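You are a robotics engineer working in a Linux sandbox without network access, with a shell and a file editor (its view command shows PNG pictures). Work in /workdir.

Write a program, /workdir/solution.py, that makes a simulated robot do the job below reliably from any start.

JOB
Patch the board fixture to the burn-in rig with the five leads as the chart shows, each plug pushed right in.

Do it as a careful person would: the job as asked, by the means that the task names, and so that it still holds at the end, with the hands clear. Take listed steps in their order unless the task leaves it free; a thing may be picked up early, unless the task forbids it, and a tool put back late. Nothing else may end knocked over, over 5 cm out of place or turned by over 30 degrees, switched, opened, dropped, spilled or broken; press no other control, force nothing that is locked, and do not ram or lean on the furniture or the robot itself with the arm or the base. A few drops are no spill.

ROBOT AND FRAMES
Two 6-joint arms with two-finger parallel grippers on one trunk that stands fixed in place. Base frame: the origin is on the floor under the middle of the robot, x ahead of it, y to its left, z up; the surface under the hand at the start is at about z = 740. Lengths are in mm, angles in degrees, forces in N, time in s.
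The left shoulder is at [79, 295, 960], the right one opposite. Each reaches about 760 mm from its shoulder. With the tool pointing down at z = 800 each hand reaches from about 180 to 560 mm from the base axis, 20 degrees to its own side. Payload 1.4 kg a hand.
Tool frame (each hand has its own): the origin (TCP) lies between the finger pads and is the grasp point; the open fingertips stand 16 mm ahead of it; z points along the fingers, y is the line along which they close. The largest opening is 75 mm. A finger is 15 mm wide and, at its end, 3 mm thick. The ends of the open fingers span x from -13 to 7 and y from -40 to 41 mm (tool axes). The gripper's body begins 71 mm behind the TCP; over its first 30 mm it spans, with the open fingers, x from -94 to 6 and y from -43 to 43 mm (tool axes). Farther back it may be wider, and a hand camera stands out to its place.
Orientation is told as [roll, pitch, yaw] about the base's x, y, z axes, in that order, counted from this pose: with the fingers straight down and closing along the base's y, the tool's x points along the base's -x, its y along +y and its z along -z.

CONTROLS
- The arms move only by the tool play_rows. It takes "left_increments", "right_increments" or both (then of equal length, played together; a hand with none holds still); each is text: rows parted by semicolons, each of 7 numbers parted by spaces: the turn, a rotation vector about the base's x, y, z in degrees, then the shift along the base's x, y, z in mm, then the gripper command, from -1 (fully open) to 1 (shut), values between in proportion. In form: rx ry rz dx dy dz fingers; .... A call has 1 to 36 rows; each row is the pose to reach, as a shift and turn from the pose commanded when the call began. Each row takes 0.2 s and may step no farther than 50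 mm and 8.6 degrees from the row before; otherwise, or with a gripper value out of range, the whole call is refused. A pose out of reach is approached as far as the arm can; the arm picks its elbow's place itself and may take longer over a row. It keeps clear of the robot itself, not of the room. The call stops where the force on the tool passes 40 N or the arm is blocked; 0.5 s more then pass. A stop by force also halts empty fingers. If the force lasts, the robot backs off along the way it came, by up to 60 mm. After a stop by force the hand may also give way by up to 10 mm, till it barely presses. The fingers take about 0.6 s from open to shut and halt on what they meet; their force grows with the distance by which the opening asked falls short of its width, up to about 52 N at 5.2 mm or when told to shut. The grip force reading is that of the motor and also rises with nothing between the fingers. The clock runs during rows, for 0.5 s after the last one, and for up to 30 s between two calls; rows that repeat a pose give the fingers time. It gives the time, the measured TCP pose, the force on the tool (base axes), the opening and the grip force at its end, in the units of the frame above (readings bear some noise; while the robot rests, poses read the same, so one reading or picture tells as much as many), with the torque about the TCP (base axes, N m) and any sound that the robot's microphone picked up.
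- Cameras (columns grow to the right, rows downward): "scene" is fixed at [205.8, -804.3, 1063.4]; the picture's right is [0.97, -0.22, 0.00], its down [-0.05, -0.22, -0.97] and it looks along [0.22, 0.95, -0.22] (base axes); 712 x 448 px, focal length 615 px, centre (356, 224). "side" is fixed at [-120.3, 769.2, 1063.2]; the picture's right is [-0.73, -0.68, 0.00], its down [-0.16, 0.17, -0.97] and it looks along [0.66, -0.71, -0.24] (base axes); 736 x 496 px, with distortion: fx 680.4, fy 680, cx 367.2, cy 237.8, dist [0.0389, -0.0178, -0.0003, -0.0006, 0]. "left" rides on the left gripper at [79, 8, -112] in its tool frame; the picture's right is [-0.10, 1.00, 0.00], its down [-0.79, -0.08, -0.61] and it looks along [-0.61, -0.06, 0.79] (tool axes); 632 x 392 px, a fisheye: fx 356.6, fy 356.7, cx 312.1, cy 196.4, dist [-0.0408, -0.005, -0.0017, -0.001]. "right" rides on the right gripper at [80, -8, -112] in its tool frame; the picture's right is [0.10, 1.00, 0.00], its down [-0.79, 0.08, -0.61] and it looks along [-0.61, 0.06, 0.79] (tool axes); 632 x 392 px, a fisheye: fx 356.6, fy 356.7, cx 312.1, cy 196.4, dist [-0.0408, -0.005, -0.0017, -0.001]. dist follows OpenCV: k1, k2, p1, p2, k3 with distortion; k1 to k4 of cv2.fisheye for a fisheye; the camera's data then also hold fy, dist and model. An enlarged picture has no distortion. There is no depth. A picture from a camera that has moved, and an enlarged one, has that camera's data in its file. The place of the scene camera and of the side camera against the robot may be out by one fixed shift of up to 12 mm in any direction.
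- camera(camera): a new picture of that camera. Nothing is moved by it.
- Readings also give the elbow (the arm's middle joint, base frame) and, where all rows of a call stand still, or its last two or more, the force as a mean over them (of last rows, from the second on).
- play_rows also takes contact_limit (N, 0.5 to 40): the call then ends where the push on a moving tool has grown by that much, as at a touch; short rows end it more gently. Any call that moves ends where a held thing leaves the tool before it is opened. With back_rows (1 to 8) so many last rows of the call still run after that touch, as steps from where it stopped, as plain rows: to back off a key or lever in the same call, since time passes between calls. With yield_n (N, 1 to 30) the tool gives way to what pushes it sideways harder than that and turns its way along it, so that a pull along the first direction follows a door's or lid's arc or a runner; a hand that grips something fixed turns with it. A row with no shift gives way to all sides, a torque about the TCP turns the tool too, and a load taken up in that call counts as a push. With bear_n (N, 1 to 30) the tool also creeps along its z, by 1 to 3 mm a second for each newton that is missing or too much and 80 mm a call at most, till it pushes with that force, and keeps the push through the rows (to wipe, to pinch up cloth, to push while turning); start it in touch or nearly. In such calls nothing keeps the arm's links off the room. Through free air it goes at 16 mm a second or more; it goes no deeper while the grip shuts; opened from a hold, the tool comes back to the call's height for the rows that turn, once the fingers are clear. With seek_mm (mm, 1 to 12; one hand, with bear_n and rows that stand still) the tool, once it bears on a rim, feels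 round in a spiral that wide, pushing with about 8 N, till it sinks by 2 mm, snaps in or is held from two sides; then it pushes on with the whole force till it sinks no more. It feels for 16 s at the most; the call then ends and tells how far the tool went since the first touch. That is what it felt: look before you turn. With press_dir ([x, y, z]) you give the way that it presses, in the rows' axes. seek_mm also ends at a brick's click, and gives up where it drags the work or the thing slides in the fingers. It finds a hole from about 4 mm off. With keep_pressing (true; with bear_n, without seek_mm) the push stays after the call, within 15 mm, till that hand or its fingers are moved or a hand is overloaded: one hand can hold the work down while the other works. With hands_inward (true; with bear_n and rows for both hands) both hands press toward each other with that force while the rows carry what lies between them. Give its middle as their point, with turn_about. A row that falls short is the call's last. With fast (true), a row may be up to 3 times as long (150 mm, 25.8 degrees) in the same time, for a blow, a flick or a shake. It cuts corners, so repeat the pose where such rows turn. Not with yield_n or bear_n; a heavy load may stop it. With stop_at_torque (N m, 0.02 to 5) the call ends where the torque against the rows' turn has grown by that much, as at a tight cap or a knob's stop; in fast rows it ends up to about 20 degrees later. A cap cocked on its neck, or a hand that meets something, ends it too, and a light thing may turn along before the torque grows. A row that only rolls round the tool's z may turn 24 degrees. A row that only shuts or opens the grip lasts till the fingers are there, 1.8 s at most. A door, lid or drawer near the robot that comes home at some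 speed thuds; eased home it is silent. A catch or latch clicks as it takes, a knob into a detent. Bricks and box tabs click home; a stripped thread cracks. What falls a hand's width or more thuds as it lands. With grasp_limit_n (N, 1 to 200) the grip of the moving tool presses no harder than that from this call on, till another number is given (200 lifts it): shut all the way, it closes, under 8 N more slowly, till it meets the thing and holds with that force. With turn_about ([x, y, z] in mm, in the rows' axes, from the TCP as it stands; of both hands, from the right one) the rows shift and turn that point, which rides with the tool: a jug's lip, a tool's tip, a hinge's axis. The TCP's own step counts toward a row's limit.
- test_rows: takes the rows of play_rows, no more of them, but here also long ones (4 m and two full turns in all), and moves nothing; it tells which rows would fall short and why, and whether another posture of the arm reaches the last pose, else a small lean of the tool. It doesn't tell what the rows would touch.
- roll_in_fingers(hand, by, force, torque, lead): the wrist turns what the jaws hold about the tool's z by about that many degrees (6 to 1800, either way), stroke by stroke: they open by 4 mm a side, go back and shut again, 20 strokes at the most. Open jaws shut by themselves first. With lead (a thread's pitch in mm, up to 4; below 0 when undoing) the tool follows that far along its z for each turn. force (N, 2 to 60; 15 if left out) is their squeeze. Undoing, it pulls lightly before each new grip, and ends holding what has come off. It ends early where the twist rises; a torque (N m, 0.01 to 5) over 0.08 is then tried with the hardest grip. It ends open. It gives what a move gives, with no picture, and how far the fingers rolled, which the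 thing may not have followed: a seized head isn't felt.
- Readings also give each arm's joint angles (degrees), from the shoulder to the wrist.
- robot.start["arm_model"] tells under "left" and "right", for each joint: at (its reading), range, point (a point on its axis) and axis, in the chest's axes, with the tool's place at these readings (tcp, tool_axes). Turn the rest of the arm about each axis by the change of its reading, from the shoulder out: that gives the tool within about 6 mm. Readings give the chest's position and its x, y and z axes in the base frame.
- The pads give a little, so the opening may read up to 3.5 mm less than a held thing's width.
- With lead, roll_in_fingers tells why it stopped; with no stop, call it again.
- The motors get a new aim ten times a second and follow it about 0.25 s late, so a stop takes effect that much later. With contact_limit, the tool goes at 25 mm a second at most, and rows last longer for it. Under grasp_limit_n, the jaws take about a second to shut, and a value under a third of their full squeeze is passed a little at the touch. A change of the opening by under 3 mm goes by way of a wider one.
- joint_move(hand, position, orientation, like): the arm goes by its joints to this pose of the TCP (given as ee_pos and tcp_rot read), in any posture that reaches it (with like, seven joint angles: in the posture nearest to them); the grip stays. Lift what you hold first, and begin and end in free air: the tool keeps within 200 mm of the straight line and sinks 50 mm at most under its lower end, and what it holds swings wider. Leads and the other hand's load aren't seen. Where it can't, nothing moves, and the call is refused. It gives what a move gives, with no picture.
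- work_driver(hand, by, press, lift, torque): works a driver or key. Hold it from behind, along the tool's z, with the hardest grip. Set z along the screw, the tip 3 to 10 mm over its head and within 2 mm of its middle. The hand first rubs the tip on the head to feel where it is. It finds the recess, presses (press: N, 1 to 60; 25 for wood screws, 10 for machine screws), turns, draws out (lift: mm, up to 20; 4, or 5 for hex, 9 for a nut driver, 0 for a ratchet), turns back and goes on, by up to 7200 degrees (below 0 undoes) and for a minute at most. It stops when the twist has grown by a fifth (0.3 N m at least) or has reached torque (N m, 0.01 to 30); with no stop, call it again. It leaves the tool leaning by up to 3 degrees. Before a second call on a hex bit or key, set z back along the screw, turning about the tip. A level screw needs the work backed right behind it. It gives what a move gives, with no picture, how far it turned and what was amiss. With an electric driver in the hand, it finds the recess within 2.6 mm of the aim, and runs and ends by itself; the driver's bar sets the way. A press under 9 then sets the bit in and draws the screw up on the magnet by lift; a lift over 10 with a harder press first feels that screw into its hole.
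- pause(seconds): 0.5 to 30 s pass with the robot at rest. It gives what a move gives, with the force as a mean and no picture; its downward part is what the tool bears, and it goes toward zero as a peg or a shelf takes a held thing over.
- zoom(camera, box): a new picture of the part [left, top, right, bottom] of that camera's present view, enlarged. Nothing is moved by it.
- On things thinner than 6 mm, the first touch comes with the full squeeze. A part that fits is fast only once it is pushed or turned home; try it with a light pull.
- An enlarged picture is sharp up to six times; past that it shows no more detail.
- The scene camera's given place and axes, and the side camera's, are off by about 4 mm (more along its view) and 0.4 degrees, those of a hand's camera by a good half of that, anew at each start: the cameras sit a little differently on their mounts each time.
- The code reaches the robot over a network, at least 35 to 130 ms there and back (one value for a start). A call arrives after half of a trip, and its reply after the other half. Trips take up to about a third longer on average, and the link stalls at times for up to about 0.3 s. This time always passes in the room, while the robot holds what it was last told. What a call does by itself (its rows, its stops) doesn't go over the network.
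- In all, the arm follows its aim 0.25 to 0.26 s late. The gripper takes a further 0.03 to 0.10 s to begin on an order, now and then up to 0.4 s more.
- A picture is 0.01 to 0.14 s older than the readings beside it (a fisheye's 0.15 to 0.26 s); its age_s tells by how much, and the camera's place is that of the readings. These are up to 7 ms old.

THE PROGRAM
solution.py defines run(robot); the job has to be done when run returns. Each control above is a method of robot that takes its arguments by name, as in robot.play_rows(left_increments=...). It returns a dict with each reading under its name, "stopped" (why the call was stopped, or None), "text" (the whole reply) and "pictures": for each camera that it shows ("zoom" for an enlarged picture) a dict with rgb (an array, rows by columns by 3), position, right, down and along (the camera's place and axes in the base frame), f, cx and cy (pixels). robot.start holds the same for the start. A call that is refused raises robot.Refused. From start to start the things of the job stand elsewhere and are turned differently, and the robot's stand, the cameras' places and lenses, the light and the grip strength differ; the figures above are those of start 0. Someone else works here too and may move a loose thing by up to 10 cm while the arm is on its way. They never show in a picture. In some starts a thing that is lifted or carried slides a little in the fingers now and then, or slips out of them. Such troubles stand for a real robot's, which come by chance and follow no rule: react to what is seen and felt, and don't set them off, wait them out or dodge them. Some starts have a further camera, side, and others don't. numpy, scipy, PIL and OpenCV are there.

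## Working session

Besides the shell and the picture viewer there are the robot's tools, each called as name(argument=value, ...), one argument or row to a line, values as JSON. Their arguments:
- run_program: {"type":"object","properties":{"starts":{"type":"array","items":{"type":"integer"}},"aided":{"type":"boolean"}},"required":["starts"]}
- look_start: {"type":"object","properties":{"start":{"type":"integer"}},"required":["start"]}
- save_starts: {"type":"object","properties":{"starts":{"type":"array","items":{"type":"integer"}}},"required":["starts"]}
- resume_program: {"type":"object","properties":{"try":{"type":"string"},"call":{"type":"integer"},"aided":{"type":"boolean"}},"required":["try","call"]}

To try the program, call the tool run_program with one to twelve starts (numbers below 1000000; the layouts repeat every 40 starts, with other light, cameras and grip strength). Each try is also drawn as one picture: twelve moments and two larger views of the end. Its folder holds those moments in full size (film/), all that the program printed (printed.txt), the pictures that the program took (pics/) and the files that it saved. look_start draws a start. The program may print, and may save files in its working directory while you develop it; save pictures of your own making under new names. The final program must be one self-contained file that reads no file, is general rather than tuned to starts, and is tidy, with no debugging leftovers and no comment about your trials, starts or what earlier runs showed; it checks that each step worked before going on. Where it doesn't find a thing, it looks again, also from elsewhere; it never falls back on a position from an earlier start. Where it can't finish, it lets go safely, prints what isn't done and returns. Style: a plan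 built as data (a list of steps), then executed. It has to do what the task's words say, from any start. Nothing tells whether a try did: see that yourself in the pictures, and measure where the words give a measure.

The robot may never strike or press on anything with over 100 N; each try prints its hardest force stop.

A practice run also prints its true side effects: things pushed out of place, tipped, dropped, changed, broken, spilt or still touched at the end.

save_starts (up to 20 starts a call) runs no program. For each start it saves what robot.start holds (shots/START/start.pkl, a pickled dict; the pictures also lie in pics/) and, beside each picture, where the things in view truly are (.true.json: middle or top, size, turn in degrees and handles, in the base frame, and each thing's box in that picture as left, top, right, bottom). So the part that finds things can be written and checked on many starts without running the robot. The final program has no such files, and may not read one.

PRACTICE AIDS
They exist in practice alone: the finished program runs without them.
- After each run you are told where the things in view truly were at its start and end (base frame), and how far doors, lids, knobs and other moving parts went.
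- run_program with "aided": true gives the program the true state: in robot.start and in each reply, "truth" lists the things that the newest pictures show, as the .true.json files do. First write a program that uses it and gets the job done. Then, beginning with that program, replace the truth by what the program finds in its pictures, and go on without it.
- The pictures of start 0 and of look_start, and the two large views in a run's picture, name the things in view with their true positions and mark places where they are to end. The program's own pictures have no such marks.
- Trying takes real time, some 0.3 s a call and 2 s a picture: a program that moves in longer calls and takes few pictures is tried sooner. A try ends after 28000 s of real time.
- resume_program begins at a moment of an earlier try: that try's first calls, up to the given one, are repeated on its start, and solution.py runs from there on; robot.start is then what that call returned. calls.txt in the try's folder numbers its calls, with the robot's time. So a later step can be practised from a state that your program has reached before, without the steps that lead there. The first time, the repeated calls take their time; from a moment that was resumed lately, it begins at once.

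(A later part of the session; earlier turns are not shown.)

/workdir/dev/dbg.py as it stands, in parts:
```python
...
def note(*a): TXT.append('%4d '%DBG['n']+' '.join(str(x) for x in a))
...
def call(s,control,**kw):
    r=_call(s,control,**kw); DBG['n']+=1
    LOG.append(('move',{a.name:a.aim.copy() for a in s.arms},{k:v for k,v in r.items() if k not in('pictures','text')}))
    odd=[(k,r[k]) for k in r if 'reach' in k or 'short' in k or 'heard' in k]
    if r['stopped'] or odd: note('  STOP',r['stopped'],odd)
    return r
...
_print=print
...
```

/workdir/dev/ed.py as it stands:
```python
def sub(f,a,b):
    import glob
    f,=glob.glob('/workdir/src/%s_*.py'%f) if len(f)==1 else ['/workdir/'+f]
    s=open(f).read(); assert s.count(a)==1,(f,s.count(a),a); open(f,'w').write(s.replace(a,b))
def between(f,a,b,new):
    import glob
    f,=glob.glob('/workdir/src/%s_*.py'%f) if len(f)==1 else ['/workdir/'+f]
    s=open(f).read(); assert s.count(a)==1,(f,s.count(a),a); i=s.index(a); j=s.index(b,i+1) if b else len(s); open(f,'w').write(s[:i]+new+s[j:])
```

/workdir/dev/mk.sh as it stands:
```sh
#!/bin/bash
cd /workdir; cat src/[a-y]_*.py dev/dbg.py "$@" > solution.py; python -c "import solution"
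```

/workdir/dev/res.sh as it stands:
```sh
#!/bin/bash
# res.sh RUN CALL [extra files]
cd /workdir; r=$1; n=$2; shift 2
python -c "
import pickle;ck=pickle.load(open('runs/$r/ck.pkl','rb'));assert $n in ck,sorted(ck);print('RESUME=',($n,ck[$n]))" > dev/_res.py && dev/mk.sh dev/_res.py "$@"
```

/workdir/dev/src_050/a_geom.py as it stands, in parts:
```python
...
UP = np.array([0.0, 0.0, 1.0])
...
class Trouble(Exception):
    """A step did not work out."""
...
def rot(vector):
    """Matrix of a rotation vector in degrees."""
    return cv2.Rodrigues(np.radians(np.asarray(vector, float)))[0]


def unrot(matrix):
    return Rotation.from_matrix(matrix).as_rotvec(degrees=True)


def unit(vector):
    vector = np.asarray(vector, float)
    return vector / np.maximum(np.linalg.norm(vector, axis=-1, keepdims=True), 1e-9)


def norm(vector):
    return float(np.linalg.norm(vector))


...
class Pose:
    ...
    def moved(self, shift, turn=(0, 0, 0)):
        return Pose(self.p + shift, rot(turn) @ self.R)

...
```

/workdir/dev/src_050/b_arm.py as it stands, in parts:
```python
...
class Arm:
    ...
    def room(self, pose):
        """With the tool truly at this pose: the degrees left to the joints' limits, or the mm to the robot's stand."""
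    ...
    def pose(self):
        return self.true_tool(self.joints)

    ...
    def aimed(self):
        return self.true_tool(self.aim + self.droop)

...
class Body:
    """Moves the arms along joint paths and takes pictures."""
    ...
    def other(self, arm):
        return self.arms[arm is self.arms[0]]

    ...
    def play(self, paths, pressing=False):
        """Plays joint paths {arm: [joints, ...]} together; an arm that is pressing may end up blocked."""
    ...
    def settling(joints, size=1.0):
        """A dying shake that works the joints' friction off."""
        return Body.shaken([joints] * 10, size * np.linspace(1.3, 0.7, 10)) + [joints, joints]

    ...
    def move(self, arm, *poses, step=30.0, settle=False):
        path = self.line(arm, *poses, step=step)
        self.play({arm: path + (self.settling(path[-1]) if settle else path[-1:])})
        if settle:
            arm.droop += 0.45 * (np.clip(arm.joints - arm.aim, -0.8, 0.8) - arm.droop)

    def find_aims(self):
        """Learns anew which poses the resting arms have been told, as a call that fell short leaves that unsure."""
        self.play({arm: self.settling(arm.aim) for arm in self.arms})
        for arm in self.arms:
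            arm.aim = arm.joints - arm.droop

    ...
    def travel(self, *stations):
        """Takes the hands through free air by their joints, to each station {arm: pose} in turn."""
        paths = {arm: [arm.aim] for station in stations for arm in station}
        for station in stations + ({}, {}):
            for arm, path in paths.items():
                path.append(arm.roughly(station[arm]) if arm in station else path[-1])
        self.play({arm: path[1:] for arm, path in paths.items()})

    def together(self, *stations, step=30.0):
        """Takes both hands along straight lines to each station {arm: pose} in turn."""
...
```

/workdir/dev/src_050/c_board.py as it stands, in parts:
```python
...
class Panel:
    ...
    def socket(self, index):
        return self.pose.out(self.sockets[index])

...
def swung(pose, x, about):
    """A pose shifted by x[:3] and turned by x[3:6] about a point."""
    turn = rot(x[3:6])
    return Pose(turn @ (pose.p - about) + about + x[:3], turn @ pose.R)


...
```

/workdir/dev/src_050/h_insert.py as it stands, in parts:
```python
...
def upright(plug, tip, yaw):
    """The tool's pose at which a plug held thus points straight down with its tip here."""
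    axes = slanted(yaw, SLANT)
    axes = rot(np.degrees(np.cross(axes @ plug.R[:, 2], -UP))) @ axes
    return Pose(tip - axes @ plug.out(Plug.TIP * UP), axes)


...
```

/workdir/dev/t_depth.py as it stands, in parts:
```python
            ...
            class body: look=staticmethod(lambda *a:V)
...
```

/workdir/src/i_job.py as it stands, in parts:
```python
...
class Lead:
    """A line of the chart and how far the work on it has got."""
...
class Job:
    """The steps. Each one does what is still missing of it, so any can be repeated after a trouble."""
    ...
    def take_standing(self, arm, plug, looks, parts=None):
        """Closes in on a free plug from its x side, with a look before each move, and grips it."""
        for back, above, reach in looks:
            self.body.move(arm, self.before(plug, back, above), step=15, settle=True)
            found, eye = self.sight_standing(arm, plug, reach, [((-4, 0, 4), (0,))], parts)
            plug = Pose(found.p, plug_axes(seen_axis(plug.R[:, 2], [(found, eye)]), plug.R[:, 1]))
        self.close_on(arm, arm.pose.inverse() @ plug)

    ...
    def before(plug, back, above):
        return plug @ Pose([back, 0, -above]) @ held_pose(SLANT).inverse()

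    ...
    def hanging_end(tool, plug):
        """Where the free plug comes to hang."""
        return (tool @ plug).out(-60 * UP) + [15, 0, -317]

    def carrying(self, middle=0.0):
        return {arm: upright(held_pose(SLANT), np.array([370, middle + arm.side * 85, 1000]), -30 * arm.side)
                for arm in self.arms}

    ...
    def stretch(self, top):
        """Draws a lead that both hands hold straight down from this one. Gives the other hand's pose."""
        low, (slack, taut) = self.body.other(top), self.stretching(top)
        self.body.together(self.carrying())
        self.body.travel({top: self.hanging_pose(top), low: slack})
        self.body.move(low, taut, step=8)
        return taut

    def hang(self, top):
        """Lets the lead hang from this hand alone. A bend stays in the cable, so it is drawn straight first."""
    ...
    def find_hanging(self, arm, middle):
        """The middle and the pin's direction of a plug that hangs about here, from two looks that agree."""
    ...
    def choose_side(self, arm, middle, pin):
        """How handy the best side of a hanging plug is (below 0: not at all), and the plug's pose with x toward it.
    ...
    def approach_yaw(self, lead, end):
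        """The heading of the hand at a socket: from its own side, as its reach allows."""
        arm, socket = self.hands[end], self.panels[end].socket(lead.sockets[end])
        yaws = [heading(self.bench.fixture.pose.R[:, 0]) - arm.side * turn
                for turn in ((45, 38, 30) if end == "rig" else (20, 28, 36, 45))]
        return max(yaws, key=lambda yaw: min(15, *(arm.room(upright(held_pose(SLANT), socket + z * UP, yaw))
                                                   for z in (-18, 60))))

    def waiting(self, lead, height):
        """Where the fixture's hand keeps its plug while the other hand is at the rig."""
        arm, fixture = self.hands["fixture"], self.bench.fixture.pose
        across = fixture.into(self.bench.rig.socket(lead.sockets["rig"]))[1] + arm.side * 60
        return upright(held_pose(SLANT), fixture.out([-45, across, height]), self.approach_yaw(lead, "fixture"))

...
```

View /workdir/pics/m.png

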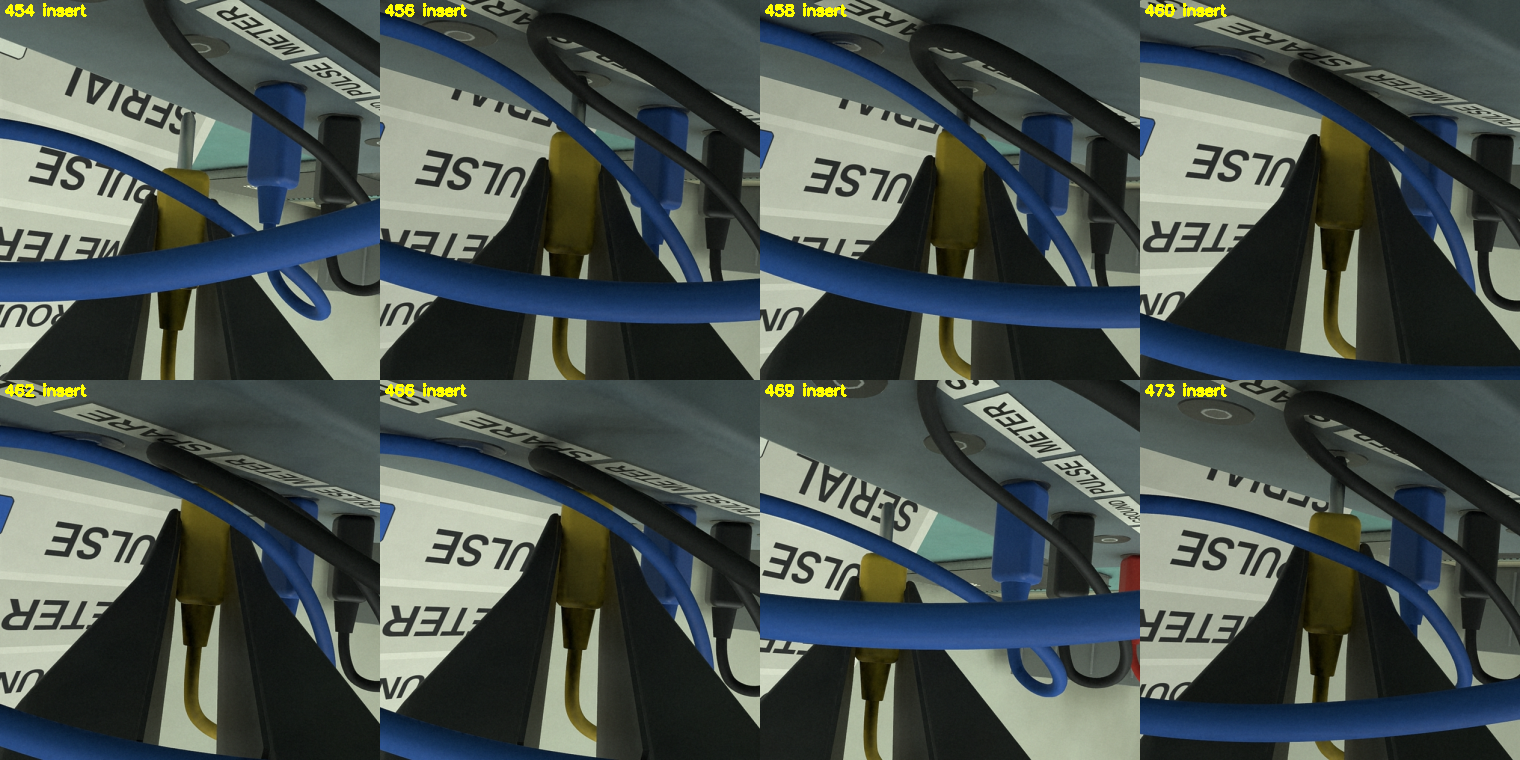

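```bash
cd /workdir; cat src/g_search.py; sed -n 1604,1632p runs/044_start40/solution.py; grep -n "RAKE" -B12 runs/044_start49/notes.txt | cut -c1-130 | head -30; cat dev/ld.py; grep -n "def flattened" -A12 src/*.py; grep -n "def clutter" -A16 src/*.py
```

```text
# ---------------------------------------------------------------- finding plugs that lie about

# How each colour stands out, as weights of the logarithms of red, green and blue.
TINTS = {"red": (1, -1, 0), "yellow": (0.5, 0.3, -0.8), "blue": (-0.3, -0.9, 1.2),
         "white": (0.5, 0.2, 0.3), "black": (-0.2, -0.5, -0.3)}


def lying(point, yaw):
    return Pose(point, plug_axes(level(yaw), UP))


def plug_colour(view, pose):
    """The colour of a lying plug at this pose in the camera."""
    image, ring = view.smooth(0.6), circle(24)[:, [0, 2, 1]] * [22, 0, 36]
    body, ground = (sample(image, view.pixels(pose.out(p))) for p in (np.outer(np.linspace(-12, 8, 9), UP), ring))
    return colour_name(np.median(body, axis=0), np.median(ground.max(1)))


def plug_blobs(view, colour, bench, near, count=12):
    """Spots of a plug's size and colour as (pixel, yaw)."""
    step = 2.0
    image, visible, points = view.flattened(Pose((TABLE + 10) * UP), np.arange(150, 820, step),
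                                            np.arange(-540, 540, step))
    centre, radius = (view.pose.p, 620) if near is None else (near, 150)
    visible &= np.linalg.norm(points - centre, axis=-1) < radius
    for share in (0, 0.15, 0.3):
        visible &= ~bench.in_chart(points + share * (view.pose.p - points))
    tint, scores = np.log(image + 15) @ np.float32(TINTS[colour]), []
    grid = np.stack(np.mgrid[-14:15, -14:15], -1) * step
    for yaw in range(0, 180, 15):
        along, across = grid @ level(yaw)[:2], grid @ level(yaw + 90)[:2]

        def mean(u, v, length, width):
            patch = np.float32((np.abs(along - u) < length / 2) & (np.abs(across - v) < width / 2))
            return cv2.filter2D(tint, -1, patch / patch.sum())

        body = np.min([mean(u, v, 12, 5) for u in (-6, 6) for v in (-2.5, 2.5)], axis=0)
        flanks = [mean(0, v, 26, 4) for v in (-11, 11)] + [mean(u, 0, 6, 16) for u in (-22, 22)]
        scores.append(body - np.sort(flanks, axis=0)[2:].mean(0))
    score = np.max(scores, axis=0) * ndimage.minimum_filter(visible, 7)
    peaks = np.argwhere((score == ndimage.maximum_filter(score, 11)) & (score > 0.05))
    peaks = sorted(map(tuple, peaks), key=lambda peak: -score[peak])[:count]
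    return [(view.project(points[peak]), 15 * np.argmax([s[peak] for s in scores])) for peak in peaks]


def clutter(views, points):
    """The share of the mat round each point that the views don't show to be bare."""
    spots = points[:, None] * [1, 1, 0] + TABLE * UP + np.vstack([r * circle(r) for r in range(8, 44, 4)])
    shares = np.full(spots.shape[:2], 0.2)
    for view in views:
        edges = np.hypot(*np.gradient(np.log(view.smooth(1.2) + 20), axis=(0, 1))).max(-1)
        pixels = view.project(spots)
        shares = np.where(view.shows(pixels), sample(edges, pixels) > 0.03, shares)
    return shares.mean(1)


def plug_guesses(view, colour, bench, near=None):
    """Likely poses of lying plugs of a colour, the likeliest first."""
    guesses = []
    for pixel, yaw in plug_blobs(view, colour, bench, near):
        point = view.on_height(pixel, bench.height(view.on_height(pixel, FIXTURE_TOP + Plug.HALF)) + Plug.HALF)
        poses = [view.pose.inverse() @ lying(point, yaw + end + turn) for end in (0, 180) for turn in (-10, -5, 0, 5, 10)]
        score, pose = match_plug(view, poses, 6)[0]
        if score > 0.36 and plug_colour(view, pose) == colour:
            guesses.append((score, view.pose @ pose))
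    return [pose for _, pose in sorted(guesses, key=lambda guess: -guess[0])]


    def take_hanging(self, top, untwist):
        """Takes the free plug. The lead is turned first if the plug hangs aslant toward the hand,
        or to untwist it by one flat of the plug: a twisted lead would curl down onto the free sockets."""
        low, middle, plug = self.body.other(top), self.hanging_end(top.pose, top.plug), top.aimed @ top.plug
        poses = {turn: swung(swung(top.aimed, np.r_[0, 0, 0, -0.3 * turn * top.side * plug.R[:, 2]], plug.p),
                             np.r_[0, 0, 0, -0.7 * turn * top.side * UP], middle) for turn in range(0, 141, 20)}
        turns = list(itertools.takewhile(lambda turn: turn == 0 or top.room(poses[turn]) > 6, poses))
        turned, best = 0, turns[-1] if untwist else 0
        for last in (False, False, True):
            if best != turned:
                way = [turn for turn in sorted(turns, reverse=best < turned) if (turn - turned) * (turn - best) <= 0]
                self.body.move(top, *(poses[turn] for turn in way))
            turned, (middle, pin) = best, self.find_hanging(low, middle)
            sides = {turn: self.choose_side(low, middle, rot(0.8 * (turned - turn) * top.side * UP) @ pin) for turn in turns}
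            best = max(turns, key=lambda turn: sides[turn][0] - abs(turn - turned) / 10)
            if last or best == turned:
                break
        worth, plug = sides[turned]
        if worth < 0:
            raise Trouble("the plug hangs out of reach")
        if norm(unrot(self.before(plug, 0, 0).R @ low.pose.R.T)) > 30:
            self.body.travel({low: self.before(plug, 100, 50)})
        self.take_standing(low, plug, ((55, 25, 16), (25, 8, 6), (0, 0, 4)))

    def find_hanging(self, arm, middle):
        """The middle and the pin's direction of a plug that hangs about here, from two looks that agree."""
        arm.opening, sights = 30, []
        for yaw in (95, 50, 72, 28, 105):
            self.body.travel({arm: self.facing(middle, -yaw * arm.side)})
183- 365  side right [ 3.1  0.4 28.8] a56 s1 r-0 seen [54.4] sh1.00 sc0.92 pin [-1.1  0.2] T:bla [-2.   3.5 -1.6] t1
184- 368   tip [-5.5 -2.3 24.4] tr0.82 ps0.73 [ 3.1  0.4 28.8] a56 s1 r-0 F [0.3 0.6 0.3] T:bla [-3.5 -2.5 38.9] t2
185- 370   tip [-12.8  -0.4   1.3] tr0.76 ps0.82 [ 3.4  0.4 28.3] a56 s1 r-0 F [ 0.1 -0.2  1.5] T:bla [-9.5 -5.5 15.9] t1
186- 372   tip [-9.2  2.4 -0.5] tr0.75 ps0.91 [ 3.5  0.3 28.1] a56 s1 r-0 F [-1.6  0.7  1.9] T:bla [-8.5 -1.5 13.9] t1
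187- 374   tip [-10.5   1.2  -0.4] tr0.74 ps0.87 [ 3.5  0.3 28.2] a56 s1 r-0 F [ 1.7  0.2 -0.5] T:bla [-9.5 -2.5 13.9] t1
188- 376   tip [-1.6 -0.3  2.3] tr0.77 ps0.87 [ 3.4  0.3 28.2] a56 s1 r-0 F [-2.1  0.5  1.1] T:bla [-2.5  1.5 16.9] t1
189- 378   tip [-10.9  -0.7  -0.6] tr0.73 ps0.93 [ 3.5  0.3 28.2] a56 s1 r-0 F [ 2.1  0.5 -0.3] T:bla [-8.5 -4.5 13.9] t2
190- 380   tip [-3.6 -0.6 -0.5] tr0.76 ps0.89 [ 3.4  0.3 28.3] a56 s1 r-0 F [-1.1  0.1  0.2] T:bla [-2.5  0.5 13.9] t1
191- 382   tip [-13.7  -0.3  -0.5] tr0.73 ps0.80 [ 3.4  0.2 28.2] a56 s0 r-0 F [ 2.1 -0.   0.1] T:bla [-10.5  -6.5  13.9] t1
192- 384   tip [-2.8  0.4 -0.4] tr0.76 ps0.87 [ 3.4  0.2 28.3] a56 s0 r-0 F [-2.2  1.1 -0.4] T:bla [-3.5  2.5 13.9] t1
193- 386   tip [-15.2  -0.6  -0.6] tr0.75 ps0.89 [ 3.3  0.2 28.4] a56 s0 r-0 F [ 2.1 -0.3  0.1] T:bla [-11.5  -7.5  13.9] t2
194- 388   tip [-2.9  0.8 -0.5] tr0.74 ps0.89 [ 3.3  0.2 28.4] a56 s0 r-0 F [-0.7  0.6  1.3] T:bla [-3.5  2.5 13.9] t1
195: 389  RAKE -1
--
197- 395   tip [-11.5   2.    2. ] tr0.74 ps0.80 [ 3.4  0.1 28.3] a56 s0 r-0 F [-0.2  0.6  1.1] T:bla [-10.5  -2.5  15.9] t1
198- 397   tip [-6.5  1.  -0.4] tr0.74 ps0.95 [ 3.4  0.2 28.2] a56 s0 r-0 F [-0.7  0.8  1.4] T:bla [-5.5 -0.5 13.9] t1
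199- 399   tip [-9.6  0.8 -0.4] tr0.75 ps0.95 [ 3.4  0.1 28.3] a56 s0 r-0 F [ 2.3 -0.5  0.7] T:bla [-8.5 -2.5 13.9] t2
200- 401   tip [-4.1 -1.   1.2] tr0.74 ps0.91 [ 3.4  0.1 28.2] a56 s-0 r-0 F [-0.7  0.4  0.8] T:bla [-3.5  0.5 15.9] t1
201- 403   tip [-10.3   1.3  -0.5] tr0.72 ps0.91 [ 3.4  0.2 28.2] a56 s-0 r-0 F [ 2.3 -0.3  1.1] T:bla [-9.5 -2.5 13.9] t2
202- 405   tip [-4.4  0.4 -0.4] tr0.72 ps0.87 [ 3.4  0.1 28.2] a56 s-0 r-0 F [-1.8  0.3  1.1] T:bla [-3.5  1.5 13.9] t1
203- 407   tip [-13.3   0.5  -0.4] tr0.75 ps0.78 [ 3.3  0.1 28.4] a56 s-0 r-0 F [ 2.1 -0.4  0.5] T:bla [-10.5  -5.5  13.9] t2
204- 409   tip [-1.6  0.4  1.1] tr0.74 ps0.89 [ 3.4  0.1 28.2] a56 s-0 r-0 F [-0.9  0.1  0.6] T:bla [-2.5  2.5 14.9] t1
205- 411   tip [-15.8  -1.6  -0.5] tr0.72 ps0.85 [ 3.4  0.1 28.3] a56 s-0 r-0 F [ 0.9  0.1 -0.3] T:bla [-11.5  -8.5  13.9] t2
206- 413   tip [-0.5  0.2 -2.2] tr0.73 ps0.89 [ 3.4  0.1 28.2] a56 s-0 r-0 F [-0.8 -0.5 -0.8] T:bla [-0.5  3.5 11.9] t1
207- 415   tip [-2.4  0.4 -3.6] tr0.71 ps0.90 [ 2.9  0.1 28.5] a56 s-0 r-0 F [ 2.6 -1.3  2.8] T:bla [-3.5  2.5 10.9] t7
208- 417   tip [-2.3  0.4 -3.7] tr0.72 ps0.93 [ 2.8  0.1 28.4] a56 s-0 r-0 F [ 0.4 -0.5  1. ] T:bla [-3.5  2.5 10.9] t7
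209: 418  RAKE 1
import sys,glob,json,pickle,cv2,numpy as np
np.set_printoptions(precision=2,suppress=True,linewidth=200)
def src(*names):
    return ''.join(open(f).read() for n in names for f in glob.glob('/workdir/src/%s_*.py'%n))
def loadd(f):
    d=json.load(open(f.replace('.png','.json'))); d['rgb']=cv2.imread(f)[...,::-1].copy(); return d
def loadrun(run):
    d='/workdir/runs/%s/'%run; st,log=pickle.load(open(d+'log.pkl','rb'))
    fs=[f for f in sorted(glob.glob(d+'pics/*.png'),key=lambda f:int(f.split('/')[-1].split('_')[0])) if '/000_' not in f]
    pics=[e for e in log if e[0]=='pic']; fs=fs[:-3] if 'VERDICT' in open(d+'notes.txt').read() or any('scene' in f for f in fs[-3:]) else fs; fs=fs[len(fs)-len(pics):]
    return st,log,[dict(file=f,cam=e[2],tag=e[3],arms=e[4],truth=e[5]) for f,e in zip(fs,pics)]
def draw(view,pix,ok=None,im=None):
    im=view.rgb[...,::-1].copy() if im is None else im
    for i,p in enumerate(pix):
        if np.abs(p).max()<5000: cv2.circle(im,tuple(int(v) for v in (p-.5)*16),12,(0,255,0) if ok is None or ok[i] else (0,0,255),-1,cv2.LINE_AA,4)
    return im
from mont import mont
def view_of(p,G):
    v=G['View'](loadd(p['file'])); A=p['arms'][p['cam']]; v.pose=G['Pose'](*A['cam']); m=G['Pose'](*A['mount'])
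    class X: width=A['width']
    for part in G['Arm'].gripper(X): cv2.fillConvexPoly(v.clear,cv2.convexHull(v.pixels(m.into(part)).astype(np.int32)),0)
    return v
def panels_of(st,G):
    P=G['Panel'](5,40.,1),G['Panel'](7,36.,-1)
    for p,e in zip(P,st['extra']): p.pose=G['Pose'](*e)
    return P
def loadjob(run,n,G):
    import types
    m=sys.modules['ckmod']=types.ModuleType('ckmod'); m.__dict__.update(G)
    ck=pickle.load(open('/workdir/runs/%s/ck.pkl'%run,'rb')); return pickle.loads(ck[max(k for k in ck if k<=n)])
def picn(log,pics,n):
    return pics[[e[1] for e in log if e[0]=='pic'].index(n)]
src/a_geom.py:141:    def flattened(self, plane, rows, columns):
src/a_geom.py-142-        """The picture as a map of a frame's x-y plane, where it shows that, and the map's points."""
src/a_geom.py-143-        grid = np.meshgrid(rows, columns, [0.0], indexing="ij")
src/a_geom.py-144-        points = plane.out(np.stack(grid, -1)[:, :, 0])
src/a_geom.py-145-        pixels = self.project(points)
src/a_geom.py-146-        visible = self.shows(pixels) & (self.pose.into(points)[..., 2] > 20)
src/a_geom.py-147-        return sample(self.smooth(0.5), pixels), visible, points
src/a_geom.py-148-
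src/a_geom.py-149-
src/a_geom.py-150-def sample(image, pixels):
src/a_geom.py-151-    """Values of an image at fractional pixels."""
src/a_geom.py-152-    pixels = np.asarray(pixels, np.float32) - 0.5
src/a_geom.py-153-    grid = pixels.reshape(-1, pixels.shape[-2], 2)
src/g_search.py:46:def clutter(views, points):
src/g_search.py-47-    """The share of the mat round each point that the views don't show to be bare."""
src/g_search.py-48-    spots = points[:, None] * [1, 1, 0] + TABLE * UP + np.vstack([r * circle(r) for r in range(8, 44, 4)])
src/g_search.py-49-    shares = np.full(spots.shape[:2], 0.2)
src/g_search.py-50-    for view in views:
src/g_search.py-51-        edges = np.hypot(*np.gradient(np.log(view.smooth(1.2) + 20), axis=(0, 1))).max(-1)
src/g_search.py-52-        pixels = view.project(spots)
src/g_search.py-53-        shares = np.where(view.shows(pixels), sample(edges, pixels) > 0.03, shares)
src/g_search.py-54-    return shares.mean(1)
src/g_search.py-55-
src/g_search.py-56-
src/g_search.py-57-def plug_guesses(view, colour, bench, near=None):
src/g_search.py-58-    """Likely poses of lying plugs of a colour, the likeliest first."""
src/g_search.py-59-    guesses = []
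src/g_search.py-60-    for pixel, yaw in plug_blobs(view, colour, bench, near):
src/g_search.py-61-        point = view.on_height(pixel, bench.height(view.on_height(pixel, FIXTURE_TOP + Plug.HALF)) + Plug.HALF)
src/g_search.py-62-        poses = [view.pose.inverse() @ lying(point, yaw + end + turn) for end in (0, 180) for turn in (-10, -5, 0, 5, 10)]
```

```bash
cd /workdir; cat > dev/x_var.py <<'E'
def _take(self, top, best):
        low, middle, plug = self.body.other(top), self.hanging_end(top.pose, top.plug), top.aimed @ top.plug
        poses = {turn: swung(swung(top.aimed, np.r_[0, 0, 0, -0.3 * turn * top.side * plug.R[:, 2]], plug.p),
                             np.r_[0, 0, 0, -0.7 * turn * top.side * UP], middle) for turn in range(0, 141, 20)}
        turns = list(itertools.takewhile(lambda turn: turn == 0 or top.room(poses[turn]) > 6, poses))
        turned, best = 0, min(best,turns[-1])
        for last in (False, False, True):
            if best != turned:
                way = [turn for turn in sorted(turns, reverse=best < turned) if (turn - turned) * (turn - best) <= 0]
                self.body.move(top, *(poses[turn] for turn in way))
            turned, (middle, pin) = best, self.find_hanging(low, middle)
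            sides = {turn: self.choose_side(low, middle, rot(0.8 * (turned - turn) * top.side * UP) @ pin) for turn in turns}
            best = max(turns, key=lambda turn: sides[turn][0] - abs(turn - turned) / 10)
            if last or best == turned:
                break
        worth, plug = sides[turned]; note('turned',turned)
        if worth < 0:
            raise Trouble("the plug hangs out of reach")
        if norm(unrot(self.before(plug, 0, 0).R @ low.pose.R.T)) > 30:
            self.body.travel({low: self.before(plug, 100, 50)})
        self.take_standing(low, plug, ((55, 25, 16), (25, 8, 6), (0, 0, 4)))
OUT=[]
def _state(j,l,tag,carry=False):
    T=[]
    for cam in ('scene','left','right'):
        T+=j.body.robot.camera(camera=cam)['truth']; DBG['n']+=1
        pl=[np.array(c) for c in {tuple(t['centre']) for t in T if t['name']==l.colour+' plug'}]; ld=[t for t in T if t['name']==l.colour+' lead']
        if len(pl)==2 and ld: break
    else: return OUT.append(tag+' unseen')
    d=(pl[0]-pl[1])*[1,1,0]; d*=np.sign(d[1]*j.hands['rig'].side if carry else d[0]); c=np.array(ld[0]['centre'])-(pl[0]+pl[1])/2
    OUT.append('%s %.0f/%.0f'%(tag,j.hands['rig'].side*c@np.cross(UP,unit(d)),c[2]))
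def _emu(j,l,name):
    arm,fix=j.hands['rig'],j.hands['fixture']; s=j.bench.rig.socket(l.sockets['rig']); f=j.bench.fixture.socket(l.sockets['fixture'])
    j.body.together(j.carrying((s[1]+j.waiting(l,0).p[1])/6)); OUT.append(name+':'); _state(j,l,'carry',True)
    j.body.together(*({arm: upright(arm.plug,s+h*UP,j.approach_yaw(l,'rig')),fix:j.waiting(l,h+48)} for h in (120,50)))
    j.body.move(fix,upright(fix.plug,f+[-45,0,115],j.approach_yaw(l,'fixture')),upright(fix.plug,f+50*UP,j.approach_yaw(l,'fixture')))
    j.body.play({a:j.body.settling(a.aim) for a in j.arms}); _state(j,l,'done')
    j.body.together({a:a.aimed.moved(80*UP) for a in j.arms},j.carrying())
def _x(j,l):
    rig,fix=j.hands['rig'],j.hands['fixture']
    try:
        j.hang(fix); _take(j,fix,TURN)
        for v in VAR:
            if v=='e': _emu(j,l,'plain')
            if v=='s':
                j.stretch(rig); pair=j.carrying()
                j.body.together({a: p.moved([0, 0, 120] if a is rig else [0, rig.side * 70, -80]) for a, p in pair.items()}, pair); _emu(j,l,'shaped')
            if v=='h': j.hang(rig); _take(j,rig,0); _emu(j,l,'handed')
    except Trouble as t: OUT.append(str(t))
    _print(TURN,' '.join(OUT),[t.split('take')[1] for t in TXT if 'take yaw' in t],[t[-3:] for t in TXT if 'turned' in t]); raise Halt
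Job.share=_x
E
cat > dev/var.sh <<'E'
#!/bin/bash
cd /workdir; echo "TURN,VAR=$3,'$4'" > dev/_v.py; dev/res.sh $1 $2 dev/_v.py dev/x_var.py
E
chmod +x dev/var.sh; grep -n "SHARE" runs/052_start45/notes.txt runs/052_start63/notes.txt| head -8; dev/var.sh 048_start43 116 120 esh
```

```text
runs/052_start45/notes.txt:15:  57 SHARE white
runs/052_start45/notes.txt:54: 135 SHARE yellow
runs/052_start45/notes.txt:91: 208 SHARE blue
runs/052_start45/notes.txt:139: 304 SHARE black
runs/052_start45/notes.txt:177: 380 SHARE red
runs/052_start63/notes.txt:13:  68 SHARE red
runs/052_start63/notes.txt:53: 144 SHARE black
runs/052_start63/notes.txt:91: 222 SHARE blue
```

resume_program(
  try="048_start43",
  call=116,
  aided=true,
)

```text
start 43: the program ran to its end; ended at 331 s after 22 calls; force stops 0; side effects: patch white lead a is still touched; patch white lead b is still touched; patch white lead is still touched; picture: runs/053_start43/film.png
truly, at the start (base frame, mm): red lead middle [370.0, -271.0, 743.0]; red plug middle [424.0, -182.0, 746.0], turned -58.0 degrees; red plug middle [382.0, -168.0, 746.0], turned -51.0 degrees; black lead middle [664.0, 386.0, 743.0]; black plug middle [715.0, 296.0, 746.0], turned -76.0 degrees; black plug middle [673.0, 282.0, 746.0], turned -67.0 degrees; yellow lead middle [429.0, 406.0, 745.0]; yellow plug middle [408.0, 304.0, 746.0], turned -115.0 degrees; yellow plug middle [368.0, 323.0, 746.0], turned -115.0 degrees; blue lead middle [432.0, 387.0, 744.0]; blue plug middle [498.0, 308.0, 746.0], turned -175.0 degrees; blue plug middle [459.0, 288.0, 746.0], turned 165.0 degrees; white lead middle [585.0, -255.0, 743.0]; white plug middle [556.0, -155.0, 746.0], turned -30.0 degrees; white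 plug middle [517.0, -176.0, 746.0], turned -26.0 degrees
truly, at the end (base frame, mm): red lead middle [368.0, -272.0, 743.0]; red plug middle [424.0, -182.0, 746.0], turned 7.0 degrees; red plug middle [373.0, -169.0, 746.0], turned 114.0 degrees; black lead middle [664.0, 386.0, 743.0]; black plug middle [715.0, 296.0, 746.0], turned -76.0 degrees; black plug middle [673.0, 282.0, 746.0], turned -67.0 degrees; yellow lead middle [429.0, 406.0, 745.0]; yellow plug middle [408.0, 304.0, 746.0], turned -115.0 degrees; yellow plug middle [368.0, 323.0, 746.0], turned -115.0 degrees; blue lead middle [432.0, 387.0, 744.0]; blue plug middle [498.0, 308.0, 746.0], turned -175.0 degrees; blue plug middle [459.0, 288.0, 746.0], turned 165.0 degrees; white lead middle [479.0, -13.0, 911.0]; white plug middle [404.0, 17.0, 912.0], turned 22.0 degrees; white plug middle [554.0, -40.0, 881.0], turned 45.0 degrees; patch chart middle [766.0, -32.0, 873.0], turned -93.0 degrees
120 plain: carry -5/16 right hand out of reach, approached as far as the arm can [' yaw -55 tilt 3 az 1'] ['120']
```

```bash
cd /workdir; python - <<'E'
import sys; sys.path.insert(0,'dev')
from ed import *
sub('dev/x_var.py',"fix:j.waiting(l,h+48)} for h in (120,50)))","fix:j.waiting(l,max(h,60))} for h in (165,22)))")
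sub('dev/x_var.py',"f+[-45,0,115]","f+[-45,0,60]")
sub('dev/x_var.py',"f+50*UP","f+22*UP")
sub('dev/x_var.py',"j.body.together({a:a.aimed.moved(80*UP) for a in j.arms},j.carrying())","j.body.together({arm: upright(arm.plug,s+165*UP,j.approach_yaw(l,'rig')),fix:j.waiting(l,165)},j.carrying())")
E
dev/var.sh 048_start43 116 120 esh
```

```text
(no output)
```

resume_program(
  try="048_start43",
  call=116,
  aided=true,
)

```text
start 43: the program ran to its end; ended at 336 s after 22 calls; force stops 0; side effects: patch white lead a is still touched; patch white lead b is still touched; patch white lead is still touched; picture: runs/054_start43/film.png
truly, at the start (base frame, mm): red lead middle [370.0, -271.0, 743.0]; red plug middle [424.0, -182.0, 746.0], turned -58.0 degrees; red plug middle [382.0, -168.0, 746.0], turned -51.0 degrees; black lead middle [664.0, 386.0, 743.0]; black plug middle [715.0, 296.0, 746.0], turned -76.0 degrees; black plug middle [673.0, 282.0, 746.0], turned -67.0 degrees; yellow lead middle [429.0, 406.0, 745.0]; yellow plug middle [408.0, 304.0, 746.0], turned -115.0 degrees; yellow plug middle [368.0, 323.0, 746.0], turned -115.0 degrees; blue lead middle [432.0, 387.0, 744.0]; blue plug middle [498.0, 308.0, 746.0], turned -175.0 degrees; blue plug middle [459.0, 288.0, 746.0], turned 165.0 degrees; white lead middle [585.0, -255.0, 743.0]; white plug middle [556.0, -155.0, 746.0], turned -30.0 degrees; white plug middle [517.0, -176.0, 746.0], turned -26.0 degrees
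truly, at the end (base frame, mm): red lead middle [368.0, -272.0, 743.0]; red plug middle [424.0, -182.0, 746.0], turned 7.0 degrees; red plug middle [373.0, -169.0, 746.0], turned 112.0 degrees; black lead middle [664.0, 386.0, 743.0]; black plug middle [715.0, 296.0, 746.0], turned -76.0 degrees; black plug middle [673.0, 282.0, 746.0], turned -67.0 degrees; yellow lead middle [429.0, 406.0, 745.0]; yellow plug middle [408.0, 304.0, 746.0], turned -115.0 degrees; yellow plug middle [368.0, 323.0, 746.0], turned -115.0 degrees; blue lead middle [432.0, 387.0, 744.0]; blue plug middle [498.0, 308.0, 746.0], turned -175.0 degrees; blue plug middle [459.0, 288.0, 746.0], turned 165.0 degrees; white lead middle [502.0, -13.0, 857.0]; white plug middle [419.0, 26.0, 831.0], turned 22.0 degrees; white plug middle [556.0, -42.0, 854.0], turned 44.0 degrees; patch chart middle [766.0, -32.0, 873.0], turned -93.0 degrees
120 plain: carry -6/16 right hand out of reach, approached as far as the arm can [' yaw -55 tilt 3 az 18'] ['120']
```

```bash
cd /workdir; dev/var.sh 048_start43 116 60 esh
```

```text
(no output)
```

resume_program(
  try="048_start43",
  call=116,
  aided=true,
)

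```text
start 43: the program ran to its end; ended at 330 s after 22 calls; force stops 0; side effects: patch white lead a is still touched; patch white lead b is still touched; patch white lead is still touched; picture: runs/055_start43/film.png
truly, at the start (base frame, mm): red lead middle [370.0, -271.0, 743.0]; red plug middle [424.0, -182.0, 746.0], turned -58.0 degrees; red plug middle [382.0, -168.0, 746.0], turned -51.0 degrees; black lead middle [664.0, 386.0, 743.0]; black plug middle [715.0, 296.0, 746.0], turned -76.0 degrees; black plug middle [673.0, 282.0, 746.0], turned -67.0 degrees; yellow lead middle [429.0, 406.0, 745.0]; yellow plug middle [408.0, 304.0, 746.0], turned -115.0 degrees; yellow plug middle [368.0, 323.0, 746.0], turned -115.0 degrees; blue lead middle [432.0, 387.0, 744.0]; blue plug middle [498.0, 308.0, 746.0], turned -175.0 degrees; blue plug middle [459.0, 288.0, 746.0], turned 165.0 degrees; white lead middle [585.0, -255.0, 743.0]; white plug middle [556.0, -155.0, 746.0], turned -30.0 degrees; white plug middle [517.0, -176.0, 746.0], turned -26.0 degrees
truly, at the end (base frame, mm): red lead middle [368.0, -272.0, 743.0]; red plug middle [424.0, -182.0, 746.0], turned 7.0 degrees; red plug middle [373.0, -169.0, 746.0], turned 112.0 degrees; black lead middle [664.0, 386.0, 743.0]; black plug middle [715.0, 296.0, 746.0], turned -76.0 degrees; black plug middle [673.0, 282.0, 746.0], turned -67.0 degrees; yellow lead middle [429.0, 406.0, 745.0]; yellow plug middle [408.0, 304.0, 746.0], turned -115.0 degrees; yellow plug middle [368.0, 323.0, 746.0], turned -115.0 degrees; blue lead middle [432.0, 387.0, 744.0]; blue plug middle [498.0, 308.0, 746.0], turned -175.0 degrees; blue plug middle [459.0, 288.0, 746.0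], turned 165.0 degrees; white lead middle [492.0, -18.0, 934.0]; white plug middle [418.0, 27.0, 834.0], turned 22.0 degrees; white plug middle [557.0, -40.0, 854.0], turned -48.0 degrees; patch chart middle [766.0, -32.0, 873.0], turned -93.0 degrees
60 plain: carry 14/86 right hand out of reach, approached as far as the arm can [' yaw -55 tilt 3 az -29'] [' 60']
```

```bash
cd /workdir; dev/var.sh 052_start45 57 120 esh
```

```text
(no output)
```

resume_program(
  try="052_start45",
  call=57,
  aided=true,
)

```text
start 45: the program ran to its end; ended at 194 s after 23 calls; force stops 0; side effects: patch white lead a is still touched; patch white lead b is still touched; patch white lead is still touched; picture: runs/056_start45/film.png
truly, at the start (base frame, mm): red lead middle [380.0, -289.0, 743.0]; red plug middle [349.0, -190.0, 746.0], turned -9.0 degrees; red plug middle [311.0, -212.0, 746.0], turned -2.0 degrees; black lead middle [557.0, 362.0, 743.0]; black plug middle [542.0, 259.0, 746.0], turned -114.0 degrees; black plug middle [501.0, 275.0, 746.0], turned -105.0 degrees; yellow lead middle [308.0, 313.0, 743.0]; yellow plug middle [340.0, 214.0, 746.0], turned -59.0 degrees; yellow plug middle [296.0, 210.0, 746.0], turned -88.0 degrees; blue lead middle [393.0, 326.0, 743.0]; blue plug middle [447.0, 238.0, 746.0], turned -64.0 degrees; blue plug middle [405.0, 224.0, 746.0], turned -98.0 degrees; white lead middle [513.0, -277.0, 743.0]; white plug middle [529.0, -175.0, 746.0], turned -56.0 degrees; white plug middle [485.0, -177.0, 746.0], turned -52.0 degrees; patch chart middle [704.0, 59.0, 873.0], turned -94.0 degrees
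truly, at the end (base frame, mm): red lead middle [380.0, -289.0, 743.0]; red plug middle [349.0, -190.0, 746.0], turned -9.0 degrees; red plug middle [311.0, -212.0, 746.0], turned -2.0 degrees; black lead middle [557.0, 362.0, 743.0]; black plug middle [542.0, 259.0, 746.0], turned -114.0 degrees; black plug middle [501.0, 275.0, 746.0], turned -105.0 degrees; yellow lead middle [308.0, 313.0, 743.0]; yellow plug middle [340.0, 214.0, 746.0], turned -59.0 degrees; yellow plug middle [296.0, 210.0, 746.0], turned -88.0 degrees; blue lead middle [393.0, 326.0, 743.0]; blue plug middle [447.0, 238.0, 746.0], turned -64.0 degrees; blue plug middle [405.0, 224.0, 746.0], turned -98.0 degrees; white lead middle [453.0, -85.0, 906.0]; white plug middle [504.0, -92.0, 852.0], turned 43.0 degrees; white plug middle [400.0, -22.0, 813.0], turned 21.0 degrees; patch chart middle [704.0, 59.0, 873.0], turned -94.0 degrees
120 plain: carry -30/80 left hand out of reach, approached as far as the arm can [' yaw -55 tilt 2 az -5'] ['120']
```

```bash
cd /workdir; tail -3 runs/056_start45/notes.txt | cut -c1-200; python - <<'E'
import sys; sys.path.insert(0,'dev')
from ed import *
sub('dev/x_var.py',"""    j.body.move(fix,upright(fix.plug,f+[-45,0,60],j.approach_yaw(l,'fixture')),upright(fix.plug,f+22*UP,j.approach_yaw(l,'fixture')))
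    j.body.play({a:j.body.settling(a.aim) for a in j.arms}); _state(j,l,'done')""","""    j.body.move(fix,upright(fix.plug,f+[-45,0,60],j.approach_yaw(l,'fixture')),upright(fix.plug,f+[-15,fix.side*15,22],j.approach_yaw(l,'fixture')))
    j.body.call('pause',seconds=2); _state(j,l,'done')""")
sub('dev/x_var.py',"def _emu(j,l,name):","""_pl=Body.play
def _play(s,paths,pressing=False):
    try: _pl(s,paths,pressing)
    except Trouble as t:
        if 'reach' not in str(t): raise
        OUT.append('(short)'); s.find_aims() if len(OUT)<30 and OUT[-2:]!=['(short)']*2 else 0
Body.play=_play
def _emu(j,l,name):""")
E
dev/var.sh 052_start45 57 120 esh
```

```text
  73  standing 4 [355.  -48.2 890.4] [ 1.7 -1.2 -1. ] tilt [ 2.5 -0.6] sh0.86 sc0.74 T:whi [-11.    3.2  -0.4] t2
  75  held left 11.0 [-0.7 -0.4 18.6] a55 s-1 r1 from [-0.6  0.  18.1] a55 s0 r0 sh0.82 sc0.58
  80   STOP None [('left hand out of reach, approached as far as the arm can', 'row 1 (row 1: the arm would meet the other arm; short by 8.0 mm and 2.0 degrees)')]
```

resume_program(
  try="052_start45",
  call=57,
  aided=true,
)

```text
start 45: the program ran to its end; ended at 280 s after 55 calls; force stops 0; side effects: patch white lead a is still touched; patch white lead is still touched; picture: runs/057_start45/film.png
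truly, at the start (base frame, mm): red lead middle [380.0, -289.0, 743.0]; red plug middle [349.0, -190.0, 746.0], turned -9.0 degrees; red plug middle [311.0, -212.0, 746.0], turned -2.0 degrees; black lead middle [557.0, 362.0, 743.0]; black plug middle [542.0, 259.0, 746.0], turned -114.0 degrees; black plug middle [501.0, 275.0, 746.0], turned -105.0 degrees; yellow lead middle [308.0, 313.0, 743.0]; yellow plug middle [340.0, 214.0, 746.0], turned -59.0 degrees; yellow plug middle [296.0, 210.0, 746.0], turned -88.0 degrees; blue lead middle [393.0, 326.0, 743.0]; blue plug middle [447.0, 238.0, 746.0], turned -64.0 degrees; blue plug middle [405.0, 224.0, 746.0], turned -98.0 degrees; white lead middle [513.0, -277.0, 743.0]; white plug middle [529.0, -175.0, 746.0], turned -56.0 degrees; white plug middle [485.0, -177.0, 746.0], turned -52.0 degrees; patch chart middle [704.0, 59.0, 873.0], turned -94.0 degrees
truly, at the end (base frame, mm): red lead middle [380.0, -289.0, 743.0]; red plug middle [349.0, -190.0, 746.0], turned -9.0 degrees; red plug middle [311.0, -212.0, 746.0], turned -2.0 degrees; black lead middle [557.0, 362.0, 743.0]; black plug middle [542.0, 259.0, 746.0], turned -114.0 degrees; black plug middle [501.0, 275.0, 746.0], turned -105.0 degrees; yellow lead middle [308.0, 313.0, 743.0]; yellow plug middle [340.0, 214.0, 746.0], turned -59.0 degrees; yellow plug middle [296.0, 210.0, 746.0], turned -88.0 degrees; blue lead middle [393.0, 326.0, 743.0]; blue plug middle [447.0, 238.0, 746.0], turned -64.0 degrees; blue plug middle [405.0, 224.0, 746.0], turned -98.0 degrees; white lead middle [336.0, 62.0, 1056.0]; white plug middle [352.0, 109.0, 1188.0], turned 7.0 degrees; white plug middle [347.0, 65.0, 879.0], turned -24.0 degrees;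 patch chart middle [704.0, 59.0, 873.0], turned -94.0 degrees
120 plain: carry -30/80 done -23/76 shaped: carry -33/81 done -41/30 the fingers missed the plug [' yaw -55 tilt 2 az 8', ' yaw 39 tilt 18 az -51'] ['120', 'd 0']
```

```bash
cd /workdir; dev/var.sh 048_start43 116 120 es
```

```text
(no output)
```

resume_program(
  try="048_start43",
  call=116,
  aided=true,
)

```text
start 43: the program ran to its end; ended at 366 s after 36 calls; force stops 0; side effects: patch white lead a is still touched; patch white lead b is still touched; picture: runs/058_start43/film.png
truly, at the start (base frame, mm): red lead middle [370.0, -271.0, 743.0]; red plug middle [424.0, -182.0, 746.0], turned -58.0 degrees; red plug middle [382.0, -168.0, 746.0], turned -51.0 degrees; black lead middle [664.0, 386.0, 743.0]; black plug middle [715.0, 296.0, 746.0], turned -76.0 degrees; black plug middle [673.0, 282.0, 746.0], turned -67.0 degrees; yellow lead middle [429.0, 406.0, 745.0]; yellow plug middle [408.0, 304.0, 746.0], turned -115.0 degrees; yellow plug middle [368.0, 323.0, 746.0], turned -115.0 degrees; blue lead middle [432.0, 387.0, 744.0]; blue plug middle [498.0, 308.0, 746.0], turned -175.0 degrees; blue plug middle [459.0, 288.0, 746.0], turned 165.0 degrees; white lead middle [585.0, -255.0, 743.0]; white plug middle [556.0, -155.0, 746.0], turned -30.0 degrees; white plug middle [517.0, -176.0, 746.0], turned -26.0 degrees
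truly, at the end (base frame, mm): red lead middle [368.0, -272.0, 743.0]; red plug middle [424.0, -182.0, 746.0], turned 7.0 degrees; red plug middle [373.0, -169.0, 746.0], turned 114.0 degrees; black lead middle [664.0, 386.0, 743.0]; black plug middle [715.0, 296.0, 746.0], turned -76.0 degrees; black plug middle [673.0, 282.0, 746.0], turned -67.0 degrees; yellow lead middle [429.0, 406.0, 745.0]; yellow plug middle [408.0, 304.0, 746.0], turned -115.0 degrees; yellow plug middle [368.0, 323.0, 746.0], turned -115.0 degrees; blue lead middle [432.0, 387.0, 744.0]; blue plug middle [498.0, 308.0, 746.0], turned -175.0 degrees; blue plug middle [459.0, 288.0, 746.0], turned 165.0 degrees; white lead middle [365.0, 1.0, 1032.0]; white plug middle [367.0, -87.0, 1015.0], turned 29.0 degrees; white plug middle [368.0, 79.0, 1033.0], turned 57.0 degrees
120 plain: carry -6/16 done 6/13 shaped: carry 9/11 done 11/13 [' yaw -55 tilt 3 az -4'] ['120']
```

```bash
cd /workdir; dev/var.sh 048_start43 116 60 es
```

```text
(no output)
```

resume_program(
  try="048_start43",
  call=116,
  aided=true,
)

```text
start 43: the program ran to its end; ended at 362 s after 36 calls; force stops 0; side effects: patch white lead a is still touched; patch white lead b is still touched; patch white lead is still touched; picture: runs/059_start43/film.png
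truly, at the start (base frame, mm): red lead middle [370.0, -271.0, 743.0]; red plug middle [424.0, -182.0, 746.0], turned -58.0 degrees; red plug middle [382.0, -168.0, 746.0], turned -51.0 degrees; black lead middle [664.0, 386.0, 743.0]; black plug middle [715.0, 296.0, 746.0], turned -76.0 degrees; black plug middle [673.0, 282.0, 746.0], turned -67.0 degrees; yellow lead middle [429.0, 406.0, 745.0]; yellow plug middle [408.0, 304.0, 746.0], turned -115.0 degrees; yellow plug middle [368.0, 323.0, 746.0], turned -115.0 degrees; blue lead middle [432.0, 387.0, 744.0]; blue plug middle [498.0, 308.0, 746.0], turned -175.0 degrees; blue plug middle [459.0, 288.0, 746.0], turned 165.0 degrees; white lead middle [585.0, -255.0, 743.0]; white plug middle [556.0, -155.0, 746.0], turned -30.0 degrees; white plug middle [517.0, -176.0, 746.0], turned -26.0 degrees
truly, at the end (base frame, mm): red lead middle [368.0, -272.0, 743.0]; red plug middle [424.0, -182.0, 746.0], turned 7.0 degrees; red plug middle [373.0, -169.0, 746.0], turned 112.0 degrees; black lead middle [664.0, 386.0, 743.0]; black plug middle [715.0, 296.0, 746.0], turned -76.0 degrees; black plug middle [673.0, 282.0, 746.0], turned -67.0 degrees; yellow lead middle [429.0, 406.0, 745.0]; yellow plug middle [408.0, 304.0, 746.0], turned -115.0 degrees; yellow plug middle [368.0, 323.0, 746.0], turned -115.0 degrees; blue lead middle [432.0, 387.0, 744.0]; blue plug middle [498.0, 308.0, 746.0], turned -175.0 degrees; blue plug middle [459.0, 288.0, 746.0], turned 165.0 degrees; white lead middle [340.0, -9.0, 1097.0]; white plug middle [367.0, -87.0, 1015.0], turned 29.0 degrees; white plug middle [369.0, 78.0, 1033.0], turned -33.0 degrees
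60 plain: carry 12/86 done -8/92 shaped: carry 25/78 done -11/85 [' yaw -55 tilt 3 az -35'] [' 60']
```

```bash
cd /workdir; python - <<'E'
import sys; sys.path.insert(0,'dev')
from ed import *
sub('dev/x_var.py',"_emu(j,l,'shaped')","""[_emu(j,Lead(l.colour,*g),'%d-%d'%g) for g in (((0,1),(2,2),(3,4),(4,1)) if rig.side>0 else ((4,2),(3,0),(2,3)))]""")
sub('dev/x_var.py',"OUT.append(name+':'); _state(j,l,'carry',True)","OUT or _state(j,l,'carry',True); OUT.append('| '+name)")
sub('dev/x_var.py',"_state(j,l,'done')","_state(j,l,'')")
E
dev/var.sh 048_start43 116 80 s
```

```text
(no output)
```

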